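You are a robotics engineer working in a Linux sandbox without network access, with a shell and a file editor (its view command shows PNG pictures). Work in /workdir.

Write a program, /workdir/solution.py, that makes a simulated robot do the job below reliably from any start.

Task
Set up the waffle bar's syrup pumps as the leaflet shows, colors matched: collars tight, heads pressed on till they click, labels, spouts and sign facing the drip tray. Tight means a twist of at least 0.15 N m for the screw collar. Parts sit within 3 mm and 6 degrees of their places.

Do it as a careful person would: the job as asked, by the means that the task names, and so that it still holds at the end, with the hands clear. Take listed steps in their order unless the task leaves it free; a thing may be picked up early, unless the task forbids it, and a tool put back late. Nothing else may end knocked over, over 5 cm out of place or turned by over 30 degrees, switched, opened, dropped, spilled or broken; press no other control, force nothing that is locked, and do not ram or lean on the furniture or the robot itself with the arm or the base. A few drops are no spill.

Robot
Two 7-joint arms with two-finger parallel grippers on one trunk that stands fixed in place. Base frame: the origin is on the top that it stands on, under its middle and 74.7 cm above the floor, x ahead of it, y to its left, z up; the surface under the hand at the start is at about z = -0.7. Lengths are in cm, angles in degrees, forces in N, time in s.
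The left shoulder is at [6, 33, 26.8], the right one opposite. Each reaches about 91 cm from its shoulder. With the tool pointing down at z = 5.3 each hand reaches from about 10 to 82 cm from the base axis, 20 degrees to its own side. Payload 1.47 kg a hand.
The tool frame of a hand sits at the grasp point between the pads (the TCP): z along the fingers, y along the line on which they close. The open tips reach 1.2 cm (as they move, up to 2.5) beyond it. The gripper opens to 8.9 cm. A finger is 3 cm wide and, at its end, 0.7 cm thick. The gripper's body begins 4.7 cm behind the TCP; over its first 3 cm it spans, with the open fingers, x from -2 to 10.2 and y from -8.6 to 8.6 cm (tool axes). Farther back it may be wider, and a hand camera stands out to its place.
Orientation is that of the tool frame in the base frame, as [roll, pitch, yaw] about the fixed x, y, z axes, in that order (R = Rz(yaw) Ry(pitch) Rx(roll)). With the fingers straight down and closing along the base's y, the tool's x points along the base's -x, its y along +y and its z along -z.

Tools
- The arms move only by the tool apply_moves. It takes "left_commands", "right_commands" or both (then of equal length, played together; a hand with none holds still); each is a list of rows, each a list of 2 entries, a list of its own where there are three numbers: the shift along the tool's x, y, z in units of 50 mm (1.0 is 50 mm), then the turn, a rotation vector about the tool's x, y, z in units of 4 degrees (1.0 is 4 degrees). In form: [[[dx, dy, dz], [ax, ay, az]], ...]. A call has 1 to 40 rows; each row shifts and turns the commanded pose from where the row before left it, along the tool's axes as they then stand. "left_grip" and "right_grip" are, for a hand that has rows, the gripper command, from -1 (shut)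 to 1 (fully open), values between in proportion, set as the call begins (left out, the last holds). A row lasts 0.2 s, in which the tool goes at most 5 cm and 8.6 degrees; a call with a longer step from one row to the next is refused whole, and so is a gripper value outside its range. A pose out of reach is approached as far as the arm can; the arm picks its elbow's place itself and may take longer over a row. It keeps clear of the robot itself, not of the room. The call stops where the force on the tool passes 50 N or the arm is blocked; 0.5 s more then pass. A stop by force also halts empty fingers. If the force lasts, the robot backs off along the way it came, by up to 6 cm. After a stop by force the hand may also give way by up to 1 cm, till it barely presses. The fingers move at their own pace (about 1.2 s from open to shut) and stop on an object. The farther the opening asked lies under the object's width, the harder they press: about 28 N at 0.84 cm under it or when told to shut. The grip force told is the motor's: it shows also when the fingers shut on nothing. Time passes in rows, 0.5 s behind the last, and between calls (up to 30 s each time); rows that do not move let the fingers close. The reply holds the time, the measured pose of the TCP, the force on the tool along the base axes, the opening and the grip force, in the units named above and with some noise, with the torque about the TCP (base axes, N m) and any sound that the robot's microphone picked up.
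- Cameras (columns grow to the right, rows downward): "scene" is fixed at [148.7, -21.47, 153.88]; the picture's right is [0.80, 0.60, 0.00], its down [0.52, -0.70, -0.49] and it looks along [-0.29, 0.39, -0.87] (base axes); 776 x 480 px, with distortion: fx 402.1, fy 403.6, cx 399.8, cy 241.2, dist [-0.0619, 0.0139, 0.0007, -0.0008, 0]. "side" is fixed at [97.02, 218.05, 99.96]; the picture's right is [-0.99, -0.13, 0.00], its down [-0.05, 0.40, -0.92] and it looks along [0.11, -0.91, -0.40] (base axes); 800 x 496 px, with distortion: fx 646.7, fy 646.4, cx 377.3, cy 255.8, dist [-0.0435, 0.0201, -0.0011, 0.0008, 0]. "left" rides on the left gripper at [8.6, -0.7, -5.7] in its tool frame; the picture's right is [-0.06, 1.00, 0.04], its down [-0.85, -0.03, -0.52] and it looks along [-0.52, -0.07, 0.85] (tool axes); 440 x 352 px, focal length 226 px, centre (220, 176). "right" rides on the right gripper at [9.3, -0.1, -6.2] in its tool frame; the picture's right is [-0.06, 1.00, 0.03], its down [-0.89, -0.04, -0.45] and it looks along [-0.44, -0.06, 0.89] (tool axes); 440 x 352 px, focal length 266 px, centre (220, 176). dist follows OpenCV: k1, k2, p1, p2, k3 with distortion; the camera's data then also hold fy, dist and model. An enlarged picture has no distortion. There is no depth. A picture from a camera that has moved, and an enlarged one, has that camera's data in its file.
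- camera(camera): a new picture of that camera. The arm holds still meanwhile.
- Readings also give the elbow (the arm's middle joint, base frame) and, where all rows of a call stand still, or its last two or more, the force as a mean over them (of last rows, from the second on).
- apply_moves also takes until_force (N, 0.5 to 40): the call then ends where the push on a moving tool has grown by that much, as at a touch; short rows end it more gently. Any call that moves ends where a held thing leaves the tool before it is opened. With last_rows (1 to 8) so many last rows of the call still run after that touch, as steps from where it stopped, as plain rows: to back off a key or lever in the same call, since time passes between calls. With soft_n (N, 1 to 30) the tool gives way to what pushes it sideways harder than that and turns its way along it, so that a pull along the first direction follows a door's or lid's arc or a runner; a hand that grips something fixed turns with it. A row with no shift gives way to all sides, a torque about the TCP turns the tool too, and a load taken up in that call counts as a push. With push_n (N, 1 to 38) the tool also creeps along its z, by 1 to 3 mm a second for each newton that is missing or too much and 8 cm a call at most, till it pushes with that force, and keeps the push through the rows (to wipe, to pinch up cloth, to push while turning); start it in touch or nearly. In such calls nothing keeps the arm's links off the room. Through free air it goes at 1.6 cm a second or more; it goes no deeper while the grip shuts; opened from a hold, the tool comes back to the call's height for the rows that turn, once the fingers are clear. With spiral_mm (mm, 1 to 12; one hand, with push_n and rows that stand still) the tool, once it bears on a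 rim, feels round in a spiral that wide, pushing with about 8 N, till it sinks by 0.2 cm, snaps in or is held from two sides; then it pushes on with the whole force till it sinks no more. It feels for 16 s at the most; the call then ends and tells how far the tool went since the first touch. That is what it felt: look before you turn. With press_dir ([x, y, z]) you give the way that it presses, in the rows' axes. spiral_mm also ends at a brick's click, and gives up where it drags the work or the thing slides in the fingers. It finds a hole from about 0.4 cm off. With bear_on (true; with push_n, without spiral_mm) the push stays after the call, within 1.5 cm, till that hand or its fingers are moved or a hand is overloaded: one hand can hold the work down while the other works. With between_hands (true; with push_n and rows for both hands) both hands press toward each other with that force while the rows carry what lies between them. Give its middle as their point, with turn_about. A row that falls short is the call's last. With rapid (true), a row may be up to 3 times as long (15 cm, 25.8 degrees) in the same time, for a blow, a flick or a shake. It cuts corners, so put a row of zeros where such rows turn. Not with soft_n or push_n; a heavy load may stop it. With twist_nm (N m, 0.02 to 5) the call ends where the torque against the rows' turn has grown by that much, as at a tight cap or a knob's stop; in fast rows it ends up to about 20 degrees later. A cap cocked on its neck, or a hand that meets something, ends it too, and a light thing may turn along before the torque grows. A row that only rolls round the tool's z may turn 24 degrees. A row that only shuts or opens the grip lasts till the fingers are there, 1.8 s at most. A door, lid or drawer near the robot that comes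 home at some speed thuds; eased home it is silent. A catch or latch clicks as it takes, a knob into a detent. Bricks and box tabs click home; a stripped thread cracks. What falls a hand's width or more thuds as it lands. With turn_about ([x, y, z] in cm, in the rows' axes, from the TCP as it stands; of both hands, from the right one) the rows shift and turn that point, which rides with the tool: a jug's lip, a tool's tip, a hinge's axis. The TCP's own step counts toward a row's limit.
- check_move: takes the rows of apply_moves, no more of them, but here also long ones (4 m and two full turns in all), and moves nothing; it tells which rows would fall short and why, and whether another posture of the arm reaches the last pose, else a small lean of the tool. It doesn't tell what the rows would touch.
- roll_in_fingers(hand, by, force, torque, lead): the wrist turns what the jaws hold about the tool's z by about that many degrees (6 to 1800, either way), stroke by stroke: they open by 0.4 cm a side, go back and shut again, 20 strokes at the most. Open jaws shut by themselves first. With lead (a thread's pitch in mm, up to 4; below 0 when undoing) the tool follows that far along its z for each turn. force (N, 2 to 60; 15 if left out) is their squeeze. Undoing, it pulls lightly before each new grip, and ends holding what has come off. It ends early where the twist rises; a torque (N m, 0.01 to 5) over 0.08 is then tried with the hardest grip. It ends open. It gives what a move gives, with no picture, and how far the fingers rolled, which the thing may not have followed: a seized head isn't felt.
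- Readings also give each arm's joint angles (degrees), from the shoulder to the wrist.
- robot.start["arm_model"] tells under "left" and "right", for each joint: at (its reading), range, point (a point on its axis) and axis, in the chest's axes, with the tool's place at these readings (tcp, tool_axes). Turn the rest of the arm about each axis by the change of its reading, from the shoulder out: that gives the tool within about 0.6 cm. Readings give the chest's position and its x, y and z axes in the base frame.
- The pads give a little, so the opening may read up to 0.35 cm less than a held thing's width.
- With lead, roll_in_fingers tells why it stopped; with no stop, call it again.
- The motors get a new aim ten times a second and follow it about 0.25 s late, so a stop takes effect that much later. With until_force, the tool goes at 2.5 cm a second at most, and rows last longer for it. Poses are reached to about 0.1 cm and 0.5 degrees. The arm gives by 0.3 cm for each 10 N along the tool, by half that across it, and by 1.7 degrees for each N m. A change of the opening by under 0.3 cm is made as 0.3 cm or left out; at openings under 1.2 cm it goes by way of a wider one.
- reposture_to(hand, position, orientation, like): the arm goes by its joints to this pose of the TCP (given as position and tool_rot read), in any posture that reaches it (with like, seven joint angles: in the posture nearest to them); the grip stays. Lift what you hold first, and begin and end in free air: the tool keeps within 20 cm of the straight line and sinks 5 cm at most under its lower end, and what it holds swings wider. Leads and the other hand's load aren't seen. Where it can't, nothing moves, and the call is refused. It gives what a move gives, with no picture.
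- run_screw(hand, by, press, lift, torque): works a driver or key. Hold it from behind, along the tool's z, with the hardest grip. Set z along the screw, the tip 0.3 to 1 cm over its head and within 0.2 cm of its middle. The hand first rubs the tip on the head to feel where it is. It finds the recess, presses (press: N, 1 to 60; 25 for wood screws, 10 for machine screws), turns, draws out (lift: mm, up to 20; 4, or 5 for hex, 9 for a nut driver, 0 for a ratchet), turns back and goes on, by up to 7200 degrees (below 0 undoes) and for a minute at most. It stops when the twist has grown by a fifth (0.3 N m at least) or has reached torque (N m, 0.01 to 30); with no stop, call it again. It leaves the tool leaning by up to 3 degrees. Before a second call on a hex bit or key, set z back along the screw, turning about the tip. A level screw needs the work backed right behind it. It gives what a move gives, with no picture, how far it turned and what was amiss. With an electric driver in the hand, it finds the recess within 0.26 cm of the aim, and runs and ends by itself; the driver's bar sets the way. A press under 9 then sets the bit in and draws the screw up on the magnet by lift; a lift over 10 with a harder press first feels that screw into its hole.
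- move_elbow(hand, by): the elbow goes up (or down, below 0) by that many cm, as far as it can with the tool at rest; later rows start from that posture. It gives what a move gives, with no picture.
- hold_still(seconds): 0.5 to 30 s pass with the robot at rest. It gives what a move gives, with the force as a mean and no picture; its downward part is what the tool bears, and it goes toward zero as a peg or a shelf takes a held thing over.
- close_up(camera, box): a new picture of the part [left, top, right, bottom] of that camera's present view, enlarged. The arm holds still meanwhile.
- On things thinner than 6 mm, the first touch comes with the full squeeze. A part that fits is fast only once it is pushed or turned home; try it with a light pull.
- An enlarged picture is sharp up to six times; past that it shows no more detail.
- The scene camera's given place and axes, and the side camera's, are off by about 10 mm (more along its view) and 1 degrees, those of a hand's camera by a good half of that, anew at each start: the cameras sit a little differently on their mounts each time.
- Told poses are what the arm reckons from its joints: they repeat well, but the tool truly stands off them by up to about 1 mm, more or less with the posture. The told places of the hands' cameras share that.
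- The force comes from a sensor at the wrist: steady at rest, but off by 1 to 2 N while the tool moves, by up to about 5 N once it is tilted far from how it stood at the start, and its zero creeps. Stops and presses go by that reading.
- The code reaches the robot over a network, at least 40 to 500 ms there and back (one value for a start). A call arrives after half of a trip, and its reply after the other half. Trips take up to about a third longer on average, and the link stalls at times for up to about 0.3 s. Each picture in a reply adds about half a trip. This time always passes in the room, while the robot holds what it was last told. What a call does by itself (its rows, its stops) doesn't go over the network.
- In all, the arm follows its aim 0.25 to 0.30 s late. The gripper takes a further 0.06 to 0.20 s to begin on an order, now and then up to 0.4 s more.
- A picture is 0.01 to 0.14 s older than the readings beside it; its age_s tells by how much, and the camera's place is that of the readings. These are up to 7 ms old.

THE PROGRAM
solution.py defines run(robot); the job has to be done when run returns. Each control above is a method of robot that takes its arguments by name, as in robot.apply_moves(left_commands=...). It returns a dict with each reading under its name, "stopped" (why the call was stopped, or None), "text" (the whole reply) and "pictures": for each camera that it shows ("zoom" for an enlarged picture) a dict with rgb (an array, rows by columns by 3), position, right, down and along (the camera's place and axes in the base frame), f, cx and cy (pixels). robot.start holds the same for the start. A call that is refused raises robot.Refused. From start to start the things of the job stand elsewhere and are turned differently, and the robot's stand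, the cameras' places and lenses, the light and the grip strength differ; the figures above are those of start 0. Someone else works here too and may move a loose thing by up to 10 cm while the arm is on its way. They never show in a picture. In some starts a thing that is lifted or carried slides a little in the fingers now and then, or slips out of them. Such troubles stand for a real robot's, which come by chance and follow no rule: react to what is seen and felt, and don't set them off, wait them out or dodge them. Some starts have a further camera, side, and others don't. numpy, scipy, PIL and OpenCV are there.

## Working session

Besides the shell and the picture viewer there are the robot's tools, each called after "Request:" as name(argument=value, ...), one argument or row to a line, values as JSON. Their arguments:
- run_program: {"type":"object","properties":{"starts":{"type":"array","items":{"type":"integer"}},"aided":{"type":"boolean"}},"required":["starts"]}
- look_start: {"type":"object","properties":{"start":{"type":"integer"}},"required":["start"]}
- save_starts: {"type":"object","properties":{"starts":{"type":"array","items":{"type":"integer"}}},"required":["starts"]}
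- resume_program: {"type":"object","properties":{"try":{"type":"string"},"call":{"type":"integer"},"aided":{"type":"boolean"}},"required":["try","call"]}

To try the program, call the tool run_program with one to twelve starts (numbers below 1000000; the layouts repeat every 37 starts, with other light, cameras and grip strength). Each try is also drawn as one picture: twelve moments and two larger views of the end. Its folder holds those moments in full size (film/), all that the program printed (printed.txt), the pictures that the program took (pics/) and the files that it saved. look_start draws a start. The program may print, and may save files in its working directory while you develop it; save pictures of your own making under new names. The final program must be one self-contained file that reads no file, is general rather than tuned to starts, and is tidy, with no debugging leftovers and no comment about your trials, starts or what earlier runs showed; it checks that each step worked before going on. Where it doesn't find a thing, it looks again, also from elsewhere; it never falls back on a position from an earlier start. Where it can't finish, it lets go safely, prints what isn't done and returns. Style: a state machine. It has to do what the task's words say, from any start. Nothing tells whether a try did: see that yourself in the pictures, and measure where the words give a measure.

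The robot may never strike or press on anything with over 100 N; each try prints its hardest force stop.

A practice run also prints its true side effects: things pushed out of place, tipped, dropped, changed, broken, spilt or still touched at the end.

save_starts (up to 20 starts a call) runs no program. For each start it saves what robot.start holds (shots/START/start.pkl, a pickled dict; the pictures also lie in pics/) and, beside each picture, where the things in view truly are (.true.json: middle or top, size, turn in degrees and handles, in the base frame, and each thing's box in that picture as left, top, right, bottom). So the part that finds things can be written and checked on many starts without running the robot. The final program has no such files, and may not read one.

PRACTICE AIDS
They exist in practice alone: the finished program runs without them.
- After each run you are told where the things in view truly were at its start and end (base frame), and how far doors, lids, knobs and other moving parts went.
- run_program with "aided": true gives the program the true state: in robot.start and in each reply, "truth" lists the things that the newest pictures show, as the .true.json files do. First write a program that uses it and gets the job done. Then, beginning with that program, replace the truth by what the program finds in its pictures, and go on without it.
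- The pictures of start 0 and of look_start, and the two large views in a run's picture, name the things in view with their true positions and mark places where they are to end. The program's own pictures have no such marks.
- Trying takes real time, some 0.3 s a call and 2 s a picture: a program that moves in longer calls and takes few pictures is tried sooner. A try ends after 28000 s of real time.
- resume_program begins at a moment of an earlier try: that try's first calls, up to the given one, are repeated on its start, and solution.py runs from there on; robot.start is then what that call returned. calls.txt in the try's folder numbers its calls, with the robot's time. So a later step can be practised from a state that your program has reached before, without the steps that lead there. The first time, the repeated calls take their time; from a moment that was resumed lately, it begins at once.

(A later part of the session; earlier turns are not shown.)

Request:
resume_program(
  try="034_start444",
  call=413,
  aided=true,
)

```text
start 444: the program ran to its end; ended at 862 s after 5 calls; force stops 0; side effects: none; picture: runs/035_start444/film.png
truly, at the start (base frame, cm): maple syrup crock middle [33.7, -31.8, 3.8], turned -36.0 degrees; blueberry syrup crock middle [58.6, -36.5, 3.8], turned -59.0 degrees; strawberry syrup crock middle [52.7, -19.5, 4.6], turned 95.0 degrees; pump barrel middle [32.1, 38.9, 0.9], turned 45.0 degrees; pump barrel middle [34.2, 32.3, 1.1], turned 25.0 degrees; pump barrel middle [44.7, 40.8, 1.1], turned 18.0 degrees; long drip tray middle [63.6, -17.1, 1.0], turned 95.0 degrees; drip grate middle [61.2, 11.8, 0.8], turned 95.0 degrees; waffle bar sign middle [43.8, -27.2, 5.5], turned -85.0 degrees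; screw collar middle [68.3, 14.1, 0.9], turned 134.0 degrees; screw collar middle [42.4, 33.3, 0.9], turned 91.0 degrees; screw collar middle [49.1, 47.8, 0.9], turned 50.0 degrees; orange pump head middle [56.1, 39.6, 1.3], turned -94.0 degrees; blue pump head middle [42.7, 47.4, 1.3], turned 109.0 degrees; red pump head middle [64.6, 41.5, 1.3], turned 103.0 degrees; syrup caddy middle [45.3, 8.3, 2.0], turned 95.0 degrees
truly, at the end (base frame, cm): maple syrup crock middle [42.4, -4.3, 5.8], turned 95.0 degrees; blueberry syrup crock middle [41.8, 4.3, 5.8], turned 95.0 degrees; strawberry syrup crock middle [41.1, 12.7, 5.8], turned 95.0 degrees; pump barrel middle [41.1, 12.7, 8.8], turned -66.0 degrees; pump barrel middle [41.7, 4.2, 8.8], turned -78.0 degrees; pump barrel middle [42.3, -4.2, 8.8], turned -43.0 degrees; long drip tray middle [49.7, 5.0, 1.7], turned 95.0 degrees; drip grate middle [49.8, 4.9, 2.7], turned 95.0 degrees; waffle bar sign middle [43.8, -27.2, 5.5], turned -85.0 degrees; screw collar middle [68.3, 14.1, 0.9], turned 134.0 degrees; screw collar middle [42.4, -4.3, 10.2], turned -54.0 degrees; screw collar middle [49.1, 47.8, 0.9], turned 50.0 degrees; orange pump head middle [56.1, 39.6, 1.3], turned -94.0 degrees; blue pump head middle [42.7, 47.4, 1.3], turned 109.0 degrees; red pump head middle [64.6, 41.5, 1.3], turned 103.0 degrees; syrup caddy middle [45.3, 8.3, 2.0], turned 95.0 degrees
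{'stopped': None, 't': 792.4, 'left_position': [42.49, -4.1, 12.74], 'left_tool_rot': [-180.0, 0.0, -134.9], 'left_force': [0.3, 0.1, 1.0], 'left_moment': [-0.01, 0.03, 0.02], 'left_gripper_width': 5.53, 'left_gripper_force': 0.0, 'left_joint angles': [46.4, 16.2, -1.0, 113.7, 0.4, 50.1, -89.8], 'left_elbow': [15.2, 23.51, 53.5], "left joints allow a turn about the tool's z of": [90.0, -300.0]}
   [('maple syr', [42.4, -4.2, 5.8], 95.0), ('blueberry', [41.8, 4.2, 5.8], 95.0), ('strawberr', [41.1, 12.7, 5.8], 95.0), ('drip grat', [49.8, 4.9, 2.7], 95.0), ('screw col', [42.4, -4.2, 10.8], -39.0), ('syrup cad', [45.3, 8.3, 2.0], 95.0)]
{'stopped': None, 't': 833.8, 'left_position': [42.4, -4.19, 12.34], 'left_tool_rot': [-179.5, 0.2, -134.9], 'left_force': [0.0, 0.2, 1.0], 'left_mean force': [0.04, 0.25, 1.05], 'left_moment': [-0.02, -0.01, 0.02], 'left_gripper_width': 5.67, 'left_gripper_force': 0.2, 'left_joint angles': [26.2, 17.3, 20.7, 114.4, -8.2, 49.2, -83.5], 'left_elbow': [17.19, 25.41, 53.3], 'fingers rolled': 540.0, 'strokes': 4}
   [('maple syr', [42.4, -4.2, 5.8], 94.0), ('blueberry', [41.8, 4.3, 5.8], 95.0), ('strawberr', [41.1, 12.7, 5.8], 95.0), ('drip grat', [49.8, 4.9, 2.7], 95.0), ('screw col', [42.4, -4.2, 10.3], 143.0), ('syrup cad', [45.3, 8.3, 2.0], 95.0)]
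{'stopped': 'the twist at the wrist rose to the torque asked for', 't': 861.3, 'left_position': [42.37, -4.18, 12.34], 'left_tool_rot': [-179.4, -0.1, -102.1], 'left_force': [0.0, 0.4, 1.0], 'left_mean force': [-0.11, 0.19, 1.05], 'left_moment': [-0.05, 0.0, 0.02], 'left_gripper_width': 5.63, 'left_gripper_force': 0.0, 'left_joint angles': [23.6, 17.6, 23.6, 114.5, -9.5, 49.2, -49.7], 'left_elbow': [17.51, 25.7, 53.31], 'fingers rolled': 177.0, 'strokes': 4}
   [('maple syr', [42.4, -4.3, 5.8], 95.0), ('blueberry', [41.8, 4.3, 5.8], 95.0), ('strawberr', [41.1, 12.7, 5.8], 95.0), ('drip grat', [49.8, 4.9, 2.7], 95.0), ('screw col', [42.4, -4.3, 10.2], -54.0), ('syrup cad', [45.3, 8.3, 2.0], 95.0)]
```

```bash
cd /workdir && cat src/p8_job.py
```

```text
# ------------------------------------------------------------------ the workplace

class Fitting:
    """How a part goes home.

    Its seat is so high over the board. It may touch from the entry above that, is in once it is no higher than snug,
    may be let drop by a little, and may be turned by any of the spins.
    """

    def __init__(self, height, entry, snug, drop=0.0, spins=(0,)):
        self.height, self.entry, self.snug, self.drop, self.spins = height, entry, snug, drop, spins


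FITTINGS = {"tray": Fitting(0.7, 0.7, 0.42, drop=0.3, spins=(0, 180)),
            "grate": Fitting(1.9, 0.6, 0.52, drop=0.45, spins=(0, 180)),
            "crock": Fitting(1.2, 2.6, 0.7),
            "barrel": Fitting(3.6, 6.6, 0.7, spins=ALL_ROUND),
            "collar": Fitting(9.3, 4.5, 1.0, spins=ALL_ROUND),
            "head": Fitting(12.35, 1.45, 1.15),
            "sign": Fitting(1.8, 2.0, 1.2)}
STOCK = [("sign", None, 1), ("grate", None, 1), ("tray", None, 1),
         *((name, colour, 1) for name in ("head", "crock") for colour in COLOURS),
         ("collar", None, 3), ("barrel", None, 3)]
TABLE = np.array([(18, -66), (82, 70)])
PATCHES = [((x, y), (x + 32, y + 34)) for x in (18, 50) for y in (-66, -32, 2, 36)]

# The left camera's places in a tour of the table, with its bearing and dip; the right camera's mirror them.
SURVEY = [(38, 46, 42, -8, 80), (48, 22, 32, -90, 60), (70, 6, 30, 180, 55), (60, 14, 42, 180, 85),
          (58, 42, 42, 180, 80), (46, 42, 42, 180, 80), (40, -2, 32, 0, 72), (38, 22, 42, 8, 80)]
TRIES = 9

# The collars' twist in N m, with a margin over what counts as tight, and their thread's pitch in mm.
TWIST, PITCH = 0.25, 3


class Place:
    """Where in the caddy one part has to end, and the place that it sits on."""

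    def __init__(self, name, caddy, spot, colour=None, base=None):
        self.name, self.caddy, self.base, self.fitting = name, caddy, base, FITTINGS[name]
        self.title, self.colour = f"{colour} pump's {name}" if colour else name, None if KINDS[name].paint else colour
        self.spot = shift(*spot, self.fitting.height)
        self.part, self.secured, self.done, self.tries, self.failed = None, False, False, 0, []

    @property
    def seat(self):
        seat = self.caddy.pose @ self.spot
        if self.base and self.base.done:
            seat[:2, 3] = carry(self.base.part.pose, self.base.part.shape.corners[:, 2].max() * Z)[:2]
        return seat

    def misfit(self):
        """How far the part is off this place: sideways, up or down, tilted and spun."""
        shape, pose, seat, spins = self.part.shape, self.part.pose, self.seat, self.fitting.spins
        return (np.linalg.norm((carry(pose, shape.middle * Z) - carry(seat, shape.middle * Z))[:2]),
                np.abs(carry(pose, shape.corners) - carry(seat, shape.corners))[:, 2].max(),
                angle(pose[:3, 2], Z),
                0 if spins is ALL_ROUND else min(abs(turn_between(seat @ turn(spin * Z), pose)[2]) for spin in spins))

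    def holds(self):
        """Whether the part sits here as it should."""
        return bool(np.all(np.array(self.misfit()) < (0.45, 0.35, 5.5, 3.2 if self.name == "head" else 5.0)))

    def bears(self):
        """Whether a collar or a head is on its pump, if not yet home."""
        aside = np.linalg.norm((self.part.pose - self.seat)[:2, 3])
        return (self.name in ("collar", "head") and aside < 0.7 and angle(self.part.pose[:3, 2], Z) < 12
                and abs((self.part.pose - self.seat)[2, 3]) < self.fitting.snug)


def surroundings(thing, margin):
    """Points that enclose a thing with a margin."""
    corners = carry(thing.pose, thing.shape.corners)
    return np.vstack([corners + margin * way for way in (X, -X, Y, -Y)])


def area_round(spot, reach):
    return np.clip([spot[:2] - reach, spot[:2] + reach], *TABLE) + [[-1], [1]]


class Workplace:
    """The arms and what is known to stand on the table, with the means to get about and to look."""

    def __init__(self, robot):
        readings = dict(robot.start)
        self.robot, self.arms = robot, [Arm(robot, side, readings) for side in ("right", "left")]
        self.arm, self.board, self.caddy = self.arms[0], shift(42, 0, 0) @ turn(90 * Z), None
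        self.things, self.ghosts, self.places, self.views = [], [], [], []

    def other(self, arm):
        return self.arms[arm is self.arms[0]]

    def named(self, name):
        return [thing for thing in self.things if thing.name == name]

    def besides(self, *left_out, arms=True):
        """The known things but for these, the arms' pedestals, and the other arm."""
        return ([thing for thing in self.things if thing not in left_out]
                + (self.other(self.arm).body() if arms else [])
                + [Thing("pedestal", PEDESTAL, shift(*arm.shoulder)) for arm in self.arms])

    def obstacles(self, *left_out, arms=True):
        return Obstacles(self.board, self.besides(self.arm.held, *left_out, arms=arms))

    def travel(self, *poses):
        """Goes to the first of these poses that there is a way to."""
        for pose in poses:
            with contextlib.suppress(NoWay):
                return self.arm.travel(pose, self.obstacles())
        raise NoWay(f"the {self.arm.side} arm has no free way")

    def park(self):
        rests = [shift(36, 58 * self.arm.outward, z) @ turn(spin * Z) @ DOWN for z in (30, 40) for spin in (-90, 90)]
        if min(gap(self.arm.aim, rest)[0] for rest in rests) > 3:
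            self.travel(*sorted(rests, key=lambda rest: sum(gap(self.arm.aim, rest))))

    def use(self, arm):
        """Goes on with this arm, with the other one out of its way."""
        self.arm = self.other(arm)
        self.park()
        self.arm = arm

    def nearer(self, point):
        return self.arms[int(point[1] > -4 * self.arm.outward)]

    def open_spots(self, near, obstacles):
        """Spots on the board, and how cramped and how far from a point each is."""
        spots = carry(self.board, box(range(-32, 40, 3), range(-22, 3, 3), [0]))
        rooms = obstacles.tree.query(spots + 2 * Z)[0]
        return spots, np.linalg.norm(spots - near, axis=1) / 20 + 4 * ramp(rooms, 11, 4)

    def open_lies(self, part, obstacles):
        """Poses for a part on an open spot near the caddy: turned all ways, at its usual rest and tilted as it is."""
        spots, costs = self.open_spots(self.caddy.middle, obstacles)
        usual = turn(KINDS[part.name].rests[0].as_rotvec(degrees=True))
        for rest, yaw in itertools.product((usual, part.pose), range(0, 360, 45)):
            lie = turn(yaw * Z) @ rest
            under = (*carry(lie, part.shape.middle)[:2], carry(lie, part.shape.corners)[:, 2].min())
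            yield shift(*spots[costs.argmin()] - under) @ lie

    def look(self, points, framed, distance, earlier=(), front=None, subject=None):
        """A view of some points from a new side, enlarged to what is framed."""
        if not self.arm.held and self.arm.width < OPEN - 0.5:
            self.arm.line(self.arm.tops(self.obstacles(), self.arm.aim)[0])
            self.arm.grip(OPEN)
        screens = self.besides(subject, self.arm.held)
        self.travel(*plan_looks(self.arm, points, distance, self.obstacles(), screens, earlier, front))
        view = self.arm.shoot(framed)
        if self.arm.held:
            view.screens.append(copy.copy(self.arm.held))
        return view

    def look_at(self, thing, earlier, front=None):
        return self.look(sprinkle(thing), surroundings(thing, 4), 19 + 0.6 * thing.shape.radius, earlier, front, thing)

    def look_round(self, spot, count=3, earlier=()):
        """The earlier views and so many more wide ones of the table round a spot."""
        views = list(earlier)
        for _ in range(count):
            views.append(self.look(box((-8, 0, 8), (-8, 0, 8), [self.board[2, 3] + 2]) + [*spot, 0], None, 27, views))
        return views

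    def tour(self, offset):
        """Views of the whole table, from both hands."""
        views = []
        for arm in self.arms:
            self.use(arm)
            for x, y, z, bearing, dip in SURVEY:
                eye = eye_at((x, (y + offset) * arm.outward, z), (bearing + 2 * offset) * arm.outward, dip, 0)
                with contextlib.suppress(NoWay):
                    self.travel(arm.facing(eye))
                    if arm.width < OPEN - 0.5:
                        arm.grip(OPEN)
                    views.append(arm.shoot())
        return views

    def calibrate(self, views):
        """Finds the caddy, and sets the cameras' places right by it and their colours by the board."""
        lenses, best = [arm.lens for arm in self.arms], NOTHING
        for lens in lenses:
            lens.reset()
        for pose in distinct(search("caddy", None, views, [], self.board, [TABLE]))[:4]:
            for lens in lenses:
                lens.reset()
            for reach in (3, 1.5, 1, 0.5):
                pose, share = fit(CADDY, pose, views, reach=reach, slack=(3, 3, 2, 0.01, 0.01, 5), lenses=lenses)
            best = cheaper(best, (1 - share, pose, [lens.offset for lens in lenses]))
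        if best[0] > 0.58:
            raise Trouble("the caddy was not found")
        self.board, self.caddy = best[1], Thing("caddy", CADDY, best[1])
        self.things = [self.caddy, Thing("holders", HOLDERS, self.board)]
        wood = carry(self.board, box(range(-37, 43, 2), range(-27, 5, 2), [0]))
        for lens, offset in zip(lenses, best[2]):
            lens.offset = offset
            colours = [view.colours(wood[view.shows(wood, self.things)]) for view in views if view.lens is lens]
            lens.cast = np.float32(np.median(np.vstack(colours), 0) - np.log([225, 200, 150]))

    def lacking(self):
        """The sorts of parts of which some are not known, and how many."""
        known = [(thing.name, thing.colour) for thing in self.things]
        return [(name, colour, count - known.count((name, colour))) for name, colour, count in STOCK
                if known.count((name, colour)) < count]

    def note(self, name, colour, count, views, areas, guesses=(), least=POSSIBLE):
        """Adds the likeliest things of a sort in these views to the known ones."""
        found, ghosts = [], [ghost.middle for ghost in self.ghosts if ghost.name == name]
        for score, pose in search(name, colour, views, self.things, self.board, areas, guesses):
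            thing = Thing(name, KINDS[name].shape, pose, colour, least < SURE)
            score *= 0.6 ** sum(np.linalg.norm(ghost - thing.middle) < 2.5 for ghost in ghosts)
            if not areas or np.all((TABLE[0] < thing.middle[:2]) & (thing.middle[:2] < TABLE[1])):
                found.append((score, thing))
        for score, thing in best_first(found):
            if count and score > least and outside(self.named(name), sprinkle(thing), 0.3).mean() > 0.75:
                self.things.append(thing)
                count -= 1

    def note_lacking(self, views):
        """Adds the parts that are lacking, as far as these views show them in their holders or on the table."""
        racks = {"barrel": [self.board @ shift(*tube) @ shift(z=0.3) for tube in TUBES],
                 "sign": [self.board @ shift(*STAND)]}
        for least, areas in ((SURE, [TABLE]), (SURE, [TABLE]), (POSSIBLE, PATCHES)):
            for name, colour, count in self.lacking():
                self.note(name, colour, count, views, areas, racks.get(name, ()), least)

    def refine(self, part, views):
        """Fits a part to these views; one that fits about as well upright stands so, and a round one keeps its spin."""
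        others, shape = self.besides(part), part.shape
        slips = np.arange(-5, 6) / 2 if part.name == "tray" else [0]
        fits = [fit(shape, part.pose @ shift(slip), views, others, 0.4) for slip in slips]
        pose, share = fits[np.argmax([share - 0.005 * abs(slip) for slip, (_, share) in zip(slips, fits)])]
        if part.name == "grate":
            pose, share = fit(shape, onto_slits(pose, views, others), views, others, 0.2)
        upright = frame((0, 0, 0), pose[:3, 0], Z)
        upright = placed(upright, carry(pose, shape.middle) - carry(upright, shape.middle))
        stray = shape.stray(pose, upright)
        upright, rival = fit(shape, upright, views, others, 0.3, (1, 1, 1, 0.01, 0.01, 15))
        if stray < (0.14 + shape.radius / 120) * (2.2 if rival > 0.85 * share else 1):
            lift = over_floor(self.board, carry(upright, shape.corners)).min()
            pose = shift(z=-lift * (abs(lift) < 0.3)) @ upright
        if FITTINGS[part.name].spins is ALL_ROUND:
            pose = frame(pose[:3, 3], part.pose[:3, 0], pose[:3, 2])
        part.pose = pose

    def examine(self, part, least):
        """Looks closely at a part from several sides, twice if it lies off the middle; one not there is forgotten."""
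        self.use(self.nearer(part.middle))
        for _ in range(2):
            self.views, spot = [], part.middle
            while len(self.views) < 3:
                self.views.append(self.look_at(part, self.views))
            score, pose = search(part.name, part.colour, self.views, self.besides(part), self.board,
                                 [area_round(spot, part.shape.radius)], [part.pose], tumbles=4)[0]
            if score < least:
                self.things.remove(part)
                self.ghosts.append(part)
                return False
            part.pose, part.doubtful = pose, False
            if np.linalg.norm(part.middle - spot) < 2.5:
                break
        if part.name == "collar":
            part.pose = way_up(part.pose, self.views, self.besides(part))
        self.refine(part, self.views)
        return True

    def follow_caddy(self, views, areas=()):
        """Keeps track of the caddy, which may slide, and of what sits in it."""
        caddy, others = self.caddy, self.besides(self.caddy)
        if sum(len(view.outline(CADDY, caddy.pose, others)) for view in views) < 60:
            return
        poses, slack = [caddy.pose], (1, 1, 0.001, 0.01, 0.01, 3)
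        if areas:
            poses = distinct(search("caddy", None, views, others, self.board, areas, poses))[:4]
        fits = [fit(CADDY, shift(z=self.board[2, 3] - pose[2, 3]) @ pose, views, others, 0.8, slack) for pose in poses]
        pose, share = max(fits, key=lambda each: each[1])
        if share < 0.32:
            raise Trouble("the caddy is not where it was")
        if np.any(np.greater(gap(pose, caddy.pose), (0.18, 0.8) if len(views) > 1 else (0.33, 1.3))):
            move = pose @ inverse(caddy.pose)
            for thing in [caddy] + [place.part for place in self.places if place.done]:
                thing.pose = move @ thing.pose

    def review_hold(self):
        """Looks whether the part has slid in the fingers, and allows for that."""
        arm, part = self.arm, self.arm.held
        slide = arm.imprint.slide(arm.shoot(surroundings(part, 1.5)), reach_of_tips(arm.width))
< truncated lines 289-425 >
...   part.pose = frame(part.pose[:3, 3], Z + 0.01 * X, part.pose[:3, 2])
        obstacles = self.obstacles(part, arms=False)

        @functools.lru_cache(maxsize=None)
        def setting(arm, grasp):
            return plan_place(arm, inverse(grasp.pose), grasp.width, place, obstacles)[0]

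        def passing(arm, grasp):
            return plan_meeting(arm, self.other(arm), inverse(grasp.pose), grasp.width, place, obstacles)[0]

        def laying(arm, grasp):
            return plan_lie(arm, grasp, lies, obstacles)[0] + np.linalg.norm(grasp.pose[:3, 3] - part.shape.middle) / 3

        def purposes():
            if len(place.failed) < 3:
                yield setting, None
            spare = [Thing(part.name, part.shape, lie) for lie in self.open_lies(part, obstacles)]
            for setter in (self.arm, self.other(self.arm)):
                yield laying, [(plan_pick(setter, each, GRASPS[part.name], obstacles, [], setting)[0], each.pose)
                               for each in spare]
            yield from ((passing, None), (laying, [(0, each.pose) for each in spare]), (setting, None))

        best = NOTHING
        for purpose, lies, arm in ((*each, arm) for each in purposes() for arm in (self.arm, self.other(self.arm))):
            grasps = GRASPS[part.name] + PASSES[part.name] * (purpose is not setting)
            best = cheaper(best, (*plan_pick(arm, part, grasps, obstacles, place.failed, purpose), arm, lies))
            if best[0] < MOST_STRAIN + 4 * place.tries:
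                break
        if best is NOTHING:
            return self.nudge
        _, self.grasp, self.opening, arm, lies = best
        self.use(arm)
        self.aside = plan_lie(arm, self.grasp, lies, obstacles)[1] if lies else None
        return self.pick

    def nudge(self):
        """Drags a part that can't be grasped toward the open, with the shut fingertips on top of it."""
        arm, place, self.opening = self.arm, self.place, OPEN
        tool, way = plan_nudge(arm, place.part, self.obstacles(place.part), place.failed)
        place.tries += 1
        place.failed.append(tool)
        arm.grip(0)
        self.travel(shift(z=2) @ tool)
        if arm.line(shift(z=-0.6) @ tool, 0.1, until_force=3):
            arm.line(shift(*way) @ arm.aim, 0.3, until_force=10)
            place.part.pose = shift(*0.7 * (arm.aim - tool)[:2, 3]) @ place.part.pose
        arm.line(shift(z=4) @ arm.aim, 1.0)
        return self.choose

    def pick(self):
        """Makes sure that the part is still there, grasps it and lifts it."""
        arm, part, grasp = self.arm, self.place.part, self.grasp
        arm.grip(max(self.opening, 5))
        hover = plan_hover(arm, part, grasp, self.obstacles(part))
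        self.place.failed.append(part.pose @ grasp.pose)
        self.travel(part.pose @ hover)
        view, others = arm.shoot(surroundings(part, 2)), self.besides(part)
        pose, share = fit(part.shape, part.pose, [view], others, 0.6, (0.5, 0.5, 0.03, 0.5, 0.5, 3))
        _, before = fit(part.shape, part.pose, self.views, others, 0.2)
        least = (0.3 if part.name == "collar" else 0.6) * 0.85 ** self.place.tries * before
        if view.shows(sprinkle(part), others).mean() > 0.3 and (share < least or gap(pose, part.pose)[0] > 0.5):
            raise Trouble("the part is not where it was")
        if view.lens is self.views[0].lens:
            self.refine(part, self.views + [view])
        else:
            part.pose = pose
        self.lie, self.place.secured = part.pose, False
        self.seize(hover)
        self.place.failed.pop()
        if arm.line(shift(z=3.5) @ arm.aim, 0.5, until_force=20):
            arm.line(shift(z=-gap(arm.pose, self.lie @ grasp.pose)[0]) @ arm.aim, 0.5, until_force=20)
            self.let_go()
            raise Trouble("the part is caught")
        if self.aside is None:
            return self.carry_over
        self.lie = self.aside
        return self.put_down

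    def seize(self, hover):
        """Moves in on the part from a pose beside it and shuts the fingers on it."""
        arm, part, grasp = self.arm, self.place.part, self.grasp
        goal = part.pose @ grasp.pose
        arm.grip(self.opening)
        arm.line(part.pose @ hover)
        if arm.line(goal, 0.3, until_force=5):
            if gap(arm.pose, goal)[0] > 0.3:
                raise Trouble("the fingers met something")
            arm.line(arm.aim @ shift(z=-0.15))
        arm.grip(0)
        if abs(arm.width - grasp.width) > min(0.3, 0.6 * grasp.width):
            part.gone = arm.width < 0.4 * grasp.width
            self.ghosts += [part] * part.gone
            raise Trouble("the fingers did not get the part")
        arm.held, arm.held_width = part, arm.width
        arm.hold = shift(*(inverse(arm.pose) @ goal)[:3, 3] * (1, 0, 1)) @ inverse(grasp.pose)
        arm.imprint = Imprint(part.shape, arm.hold, arm.shoot(surroundings(part, 1.5)))

    def carry_over(self):
        """Brings the part over its place and lines it up by the hand's camera."""
        arm, place, self.arm.heard = self.arm, self.place, ""
        for _ in range(4):
            cost, spin, opening = plan_place(arm, arm.hold, arm.held_width, place, self.obstacles())
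            if cost == np.inf:
                return self.hand_over
            over = turn(spin * Z) @ shift(z=place.fitting.entry + 1.5)
            self.travel(place.seat @ over @ inverse(arm.hold))
            self.follow_caddy([arm.shoot()])
            if not self.review_hold():
                break
        self.goal, self.opening = place.seat @ turn(spin * Z), opening
        arm.line(shift(z=place.fitting.entry + 0.7) @ self.goal @ inverse(arm.hold), 0.3, until_force=5)
        return self.insert

    def hand_over(self):
        """Passes the part to the other hand, which takes it so that it can be set in."""
        giver, taker, part = self.arm, self.other(self.arm), self.place.part
        obstacles = self.obstacles(arms=False)
        cost, pose, self.grasp = plan_meeting(giver, taker, giver.hold, giver.held_width, self.place, obstacles)
        if cost == np.inf:
            return self.put_down
        self.travel(pose @ inverse(giver.hold))
        self.review_hold()
        self.arm, self.opening, hover = taker, self.grasp.width + 1.4, self.grasp.pose @ shift(z=-7)
        taker.grip(OPEN)
        self.travel(part.pose @ hover)
        view, slack = taker.shoot(surroundings(part, 2)), (0.2, 0.2, 0.05, 0.3, 0.3, 2)
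        part.pose, _ = fit(part.shape, part.pose, [view], self.besides(part), 0.6, slack, taker.pose)
        giver.rows([STILL], giver.aim)
        self.seize(hover)
        giver.held, self.lie = None, self.place.seat
        giver.grip(giver.width + 1.2)
        giver.line(giver.aim @ shift(z=-8), 1.0)
        self.use(taker)
        return self.carry_over

    def put_down(self):
        """Lays the held part on a free spot of the board, to be grasped anew."""
        arm, obstacles = self.arm, self.obstacles()
        self.opening = arm.held_width + 1.2
        self.place.tries += 1
        self.place.failed.clear()
        spots, cramps = self.open_spots(carry(self.lie, arm.held.shape.middle), obstacles)
        for tool in (self.lie @ inverse(arm.hold), turn(90 * Z) @ DOWN):
            middle = carry(tool @ arm.hold, arm.held.shape.middle)
            tools = [shift(*(spot - middle)[:2], 1 - arm.height(obstacles, tool)) @ tool for spot in spots]
            costs = cramps + strain_up_to(CRUISE, arm, tools, obstacles)
            costs += [9 * ramp(arm.room(obstacles, each), 2, 1) for each in tools]
            if costs.min() < 2 * MOST_STRAIN:
                break
        self.travel(*(shift(z=CRUISE - 1) @ tools[i] for i in np.argsort(costs)[:5]))
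        self.set_free()
        return self.choose

    def set_free(self):
        """Lowers the held part until it bears, and lets go."""
        arm = self.arm
        stopped = arm.line(shift(z=-0.6 - arm.height(self.obstacles(), arm.aim)) @ arm.aim, 0.2, until_force=4)
        if "blocked" in str(stopped):
            raise Trouble(f"the {arm.side} arm is blocked")
        self.let_go()

    def let_go(self):
        """Opens the fingers and draws them back."""
        arm = self.arm
        arm.held = None
        arm.grip(max(self.opening, arm.width + 0.6))
        arm.line(arm.aim @ shift(z=-5), 1.0)

    def above_seat(self):
        return self.arm.held.pose[2, 3] - self.goal[2, 3]

    def insert(self):
        """Lowers the part into its place, feeling for the opening where it lands on the rim."""
        arm, place, snug = self.arm, self.place, self.place.fitting.snug
        arm.line(shift(z=-0.5) @ self.goal @ inverse(arm.hold), 0.12, until_force=4)
        if self.above_seat() > snug:
            felt = arm.rows([STILL] * 4, push_n=10, spiral_mm=4, press_dir=list(-arm.pose[2, :3]))
            if self.above_seat() > snug + 0.4 * ("sank" in str(felt)) and "snap" not in arm.heard:
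                raise Trouble("the part does not go in")
        pose = place.part.pose
        if place.name == "head":
            arm.bear_down(16)
            place.secured = "snap" in arm.heard
        self.let_go()
        place.part.pose = placed(self.goal, (*pose[:2, 3], self.goal[2, 3]))
        return self.check if place.secured else {"collar": self.tighten, "head": self.press}.get(place.name, self.check)

    def over_pump(self, tips, width):
        """The easiest pose with the tool straight down on the part's axis and its fingertips so high over the seat."""
        spot = shift(*self.place.part.pose[:2, 3], self.place.seat[2, 3] + tips + reach_of_tips(width))
        tools = [spot @ turn(spin * Z) @ DOWN for spin in ALL_ROUND]
        costs = strain(self.arm, tools, self.obstacles()) + 1.5 * (self.arm.chain.solve(tools)[0][:, 6] > -10)
        return tools[np.argmin(costs + [gap(tool, self.arm.aim)[1] / 180 for tool in tools])]

    def tighten(self):
        """Screws the collar down until the twist rises; one that came tight too soon is undone first."""
        arm, place = self.arm, self.place
        tool, self.opening = self.over_pump(0.95, 3.73), 5.5
        arm.grip(self.opening)
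        self.travel(shift(z=5) @ tool)
        if arm.line(tool, 0.4, until_force=5):
            raise Trouble("the fingers met something")
        for by in [-360] * place.secured + [540] * 3:
            torque, lead = (TWIST, PITCH) if by > 0 else (3 * TWIST, -PITCH)
            reply = arm.call("roll_in_fingers", hand=arm.side, by=by, force=15, torque=torque, lead=lead)
            place.secured = by > 0 and "rose to the torque" in str(why_stopped(reply))
            if place.secured:
                break
        self.let_go()
        if not place.secured:
            raise Trouble("the collar does not come tight")
        return self.check

    def aim_spout(self):
        """Turns a head on its stem until its spout faces the tray."""
        arm, place, part = self.arm, self.place, self.place.part
        if place.misfit()[3] > 2:
            part.pose, self.opening = frame(part.pose[:3, 3], part.pose[:3, 0], Z), 5.0
            grasps = GRASPS["head"][:2]
            self.grasp = grasps[np.argmin(strain(arm, [part.pose @ grasp.pose for grasp in grasps], self.obstacles()))]
            hover = shift(z=5) @ self.grasp.pose
            self.travel(part.pose @ hover)
            self.seize(hover)
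            arm.held, part.pose = None, placed(place.seat, part.pose[:3, 3])
            arm.line(part.pose @ inverse(arm.hold), twist_nm=0.3)
            self.let_go()
        return self.press

    def press(self):
        """Presses on the head with the shut fingertips until it clicks."""
        arm, place, self.arm.heard = self.arm, self.place, ""
        tool = self.over_pump(2.1, 0)
        arm.grip(0)
        self.travel(shift(z=3) @ tool)
        if not arm.line(tool, 0.15, until_force=4):
            raise Trouble("the head is not on its stem")
        arm.bear_down(20 if place.secured else 41)
        arm.line(shift(z=5) @ tool, 1.0)
        place.secured = place.secured or "snap" in arm.heard or place.tries > 2
        if not place.secured:
            raise Trouble("the head does not click")
        return self.check

    def check(self):
        """Looks whether the part sits at its place."""
        place, part, views, wide = self.place, self.place.part, [], []
        while len(views) < 2:
            views.append(self.look_at(part, views, None if views else -self.caddy.pose[:3, 1]))
            wide.append(self.arm.shoot())
        self.follow_caddy(wide)
        others, guesses = self.besides(part), [part.pose, placed(part.pose, place.seat[:3, 3])]
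        score, part.pose = search(part.name, part.colour, views, others, self.board, (), guesses)[0]
        self.refine(part, views)
        marked, sure = marked_way(part, views, others) if part.name in MARKS else (part.pose, True)
        if score < POSSIBLE or not place.holds() or sure and gap(marked, part.pose)[1] > 45:
            raise Trouble("the part does not sit right")
        place.done = True
        return self.choose

    def inspect(self):
        """Looks once more whether all parts still sit at their places."""
        self.inspections += 1
        points, views = np.vstack([sprinkle(place.part)[::10] for place in self.places]), []
        for side in (-1, 0, 1):
            views.append(self.look(points, points, 28, views, self.caddy.pose[:3, :3] @ (side, -1, 1)))
        self.follow_caddy(views)
        for place in self.places:
            part, hidden = place.part, place.name in ("tray", "barrel")
            pose, share = fit(part.shape, part.pose, views, self.besides(part), 0.6, (0.2, 0.2, 0.2, 1, 1, 5))
            place.done = hidden or share > 0.15 and part.shape.stray(pose, part.pose) < 0.5
        return self.finish if all(place.done for place in self.places) else self.choose

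    def recover(self):
        """Gets clear after a setback."""
        if not self.places:
            return self.survey if self.setbacks < 4 else self.finish
        arm = self.arm
        if not arm.held and arm.room(self.obstacles(), arm.pose) < 1.2:
            self.let_go()
        arm.edge_out(self.obstacles())
        if self.other(arm).held:
            self.use(self.other(arm))
            return self.put_down
        if not arm.held:
            return self.choose
        spot = self.caddy.middle[:2]
        if self.place.tries % 2 and self.place.tries < TRIES:
            self.follow_caddy(self.look_round(spot), [area_round(spot, 26)])
            return self.carry_over
        return self.put_down

    def finish(self):
        """Lets go of what is held and takes both hands out of the way."""
        for self.arm in (self.arm, self.other(self.arm)):
            if self.arm.held:
                self.set_free()
            self.park()


def run(robot):
    Job(robot).run()
```

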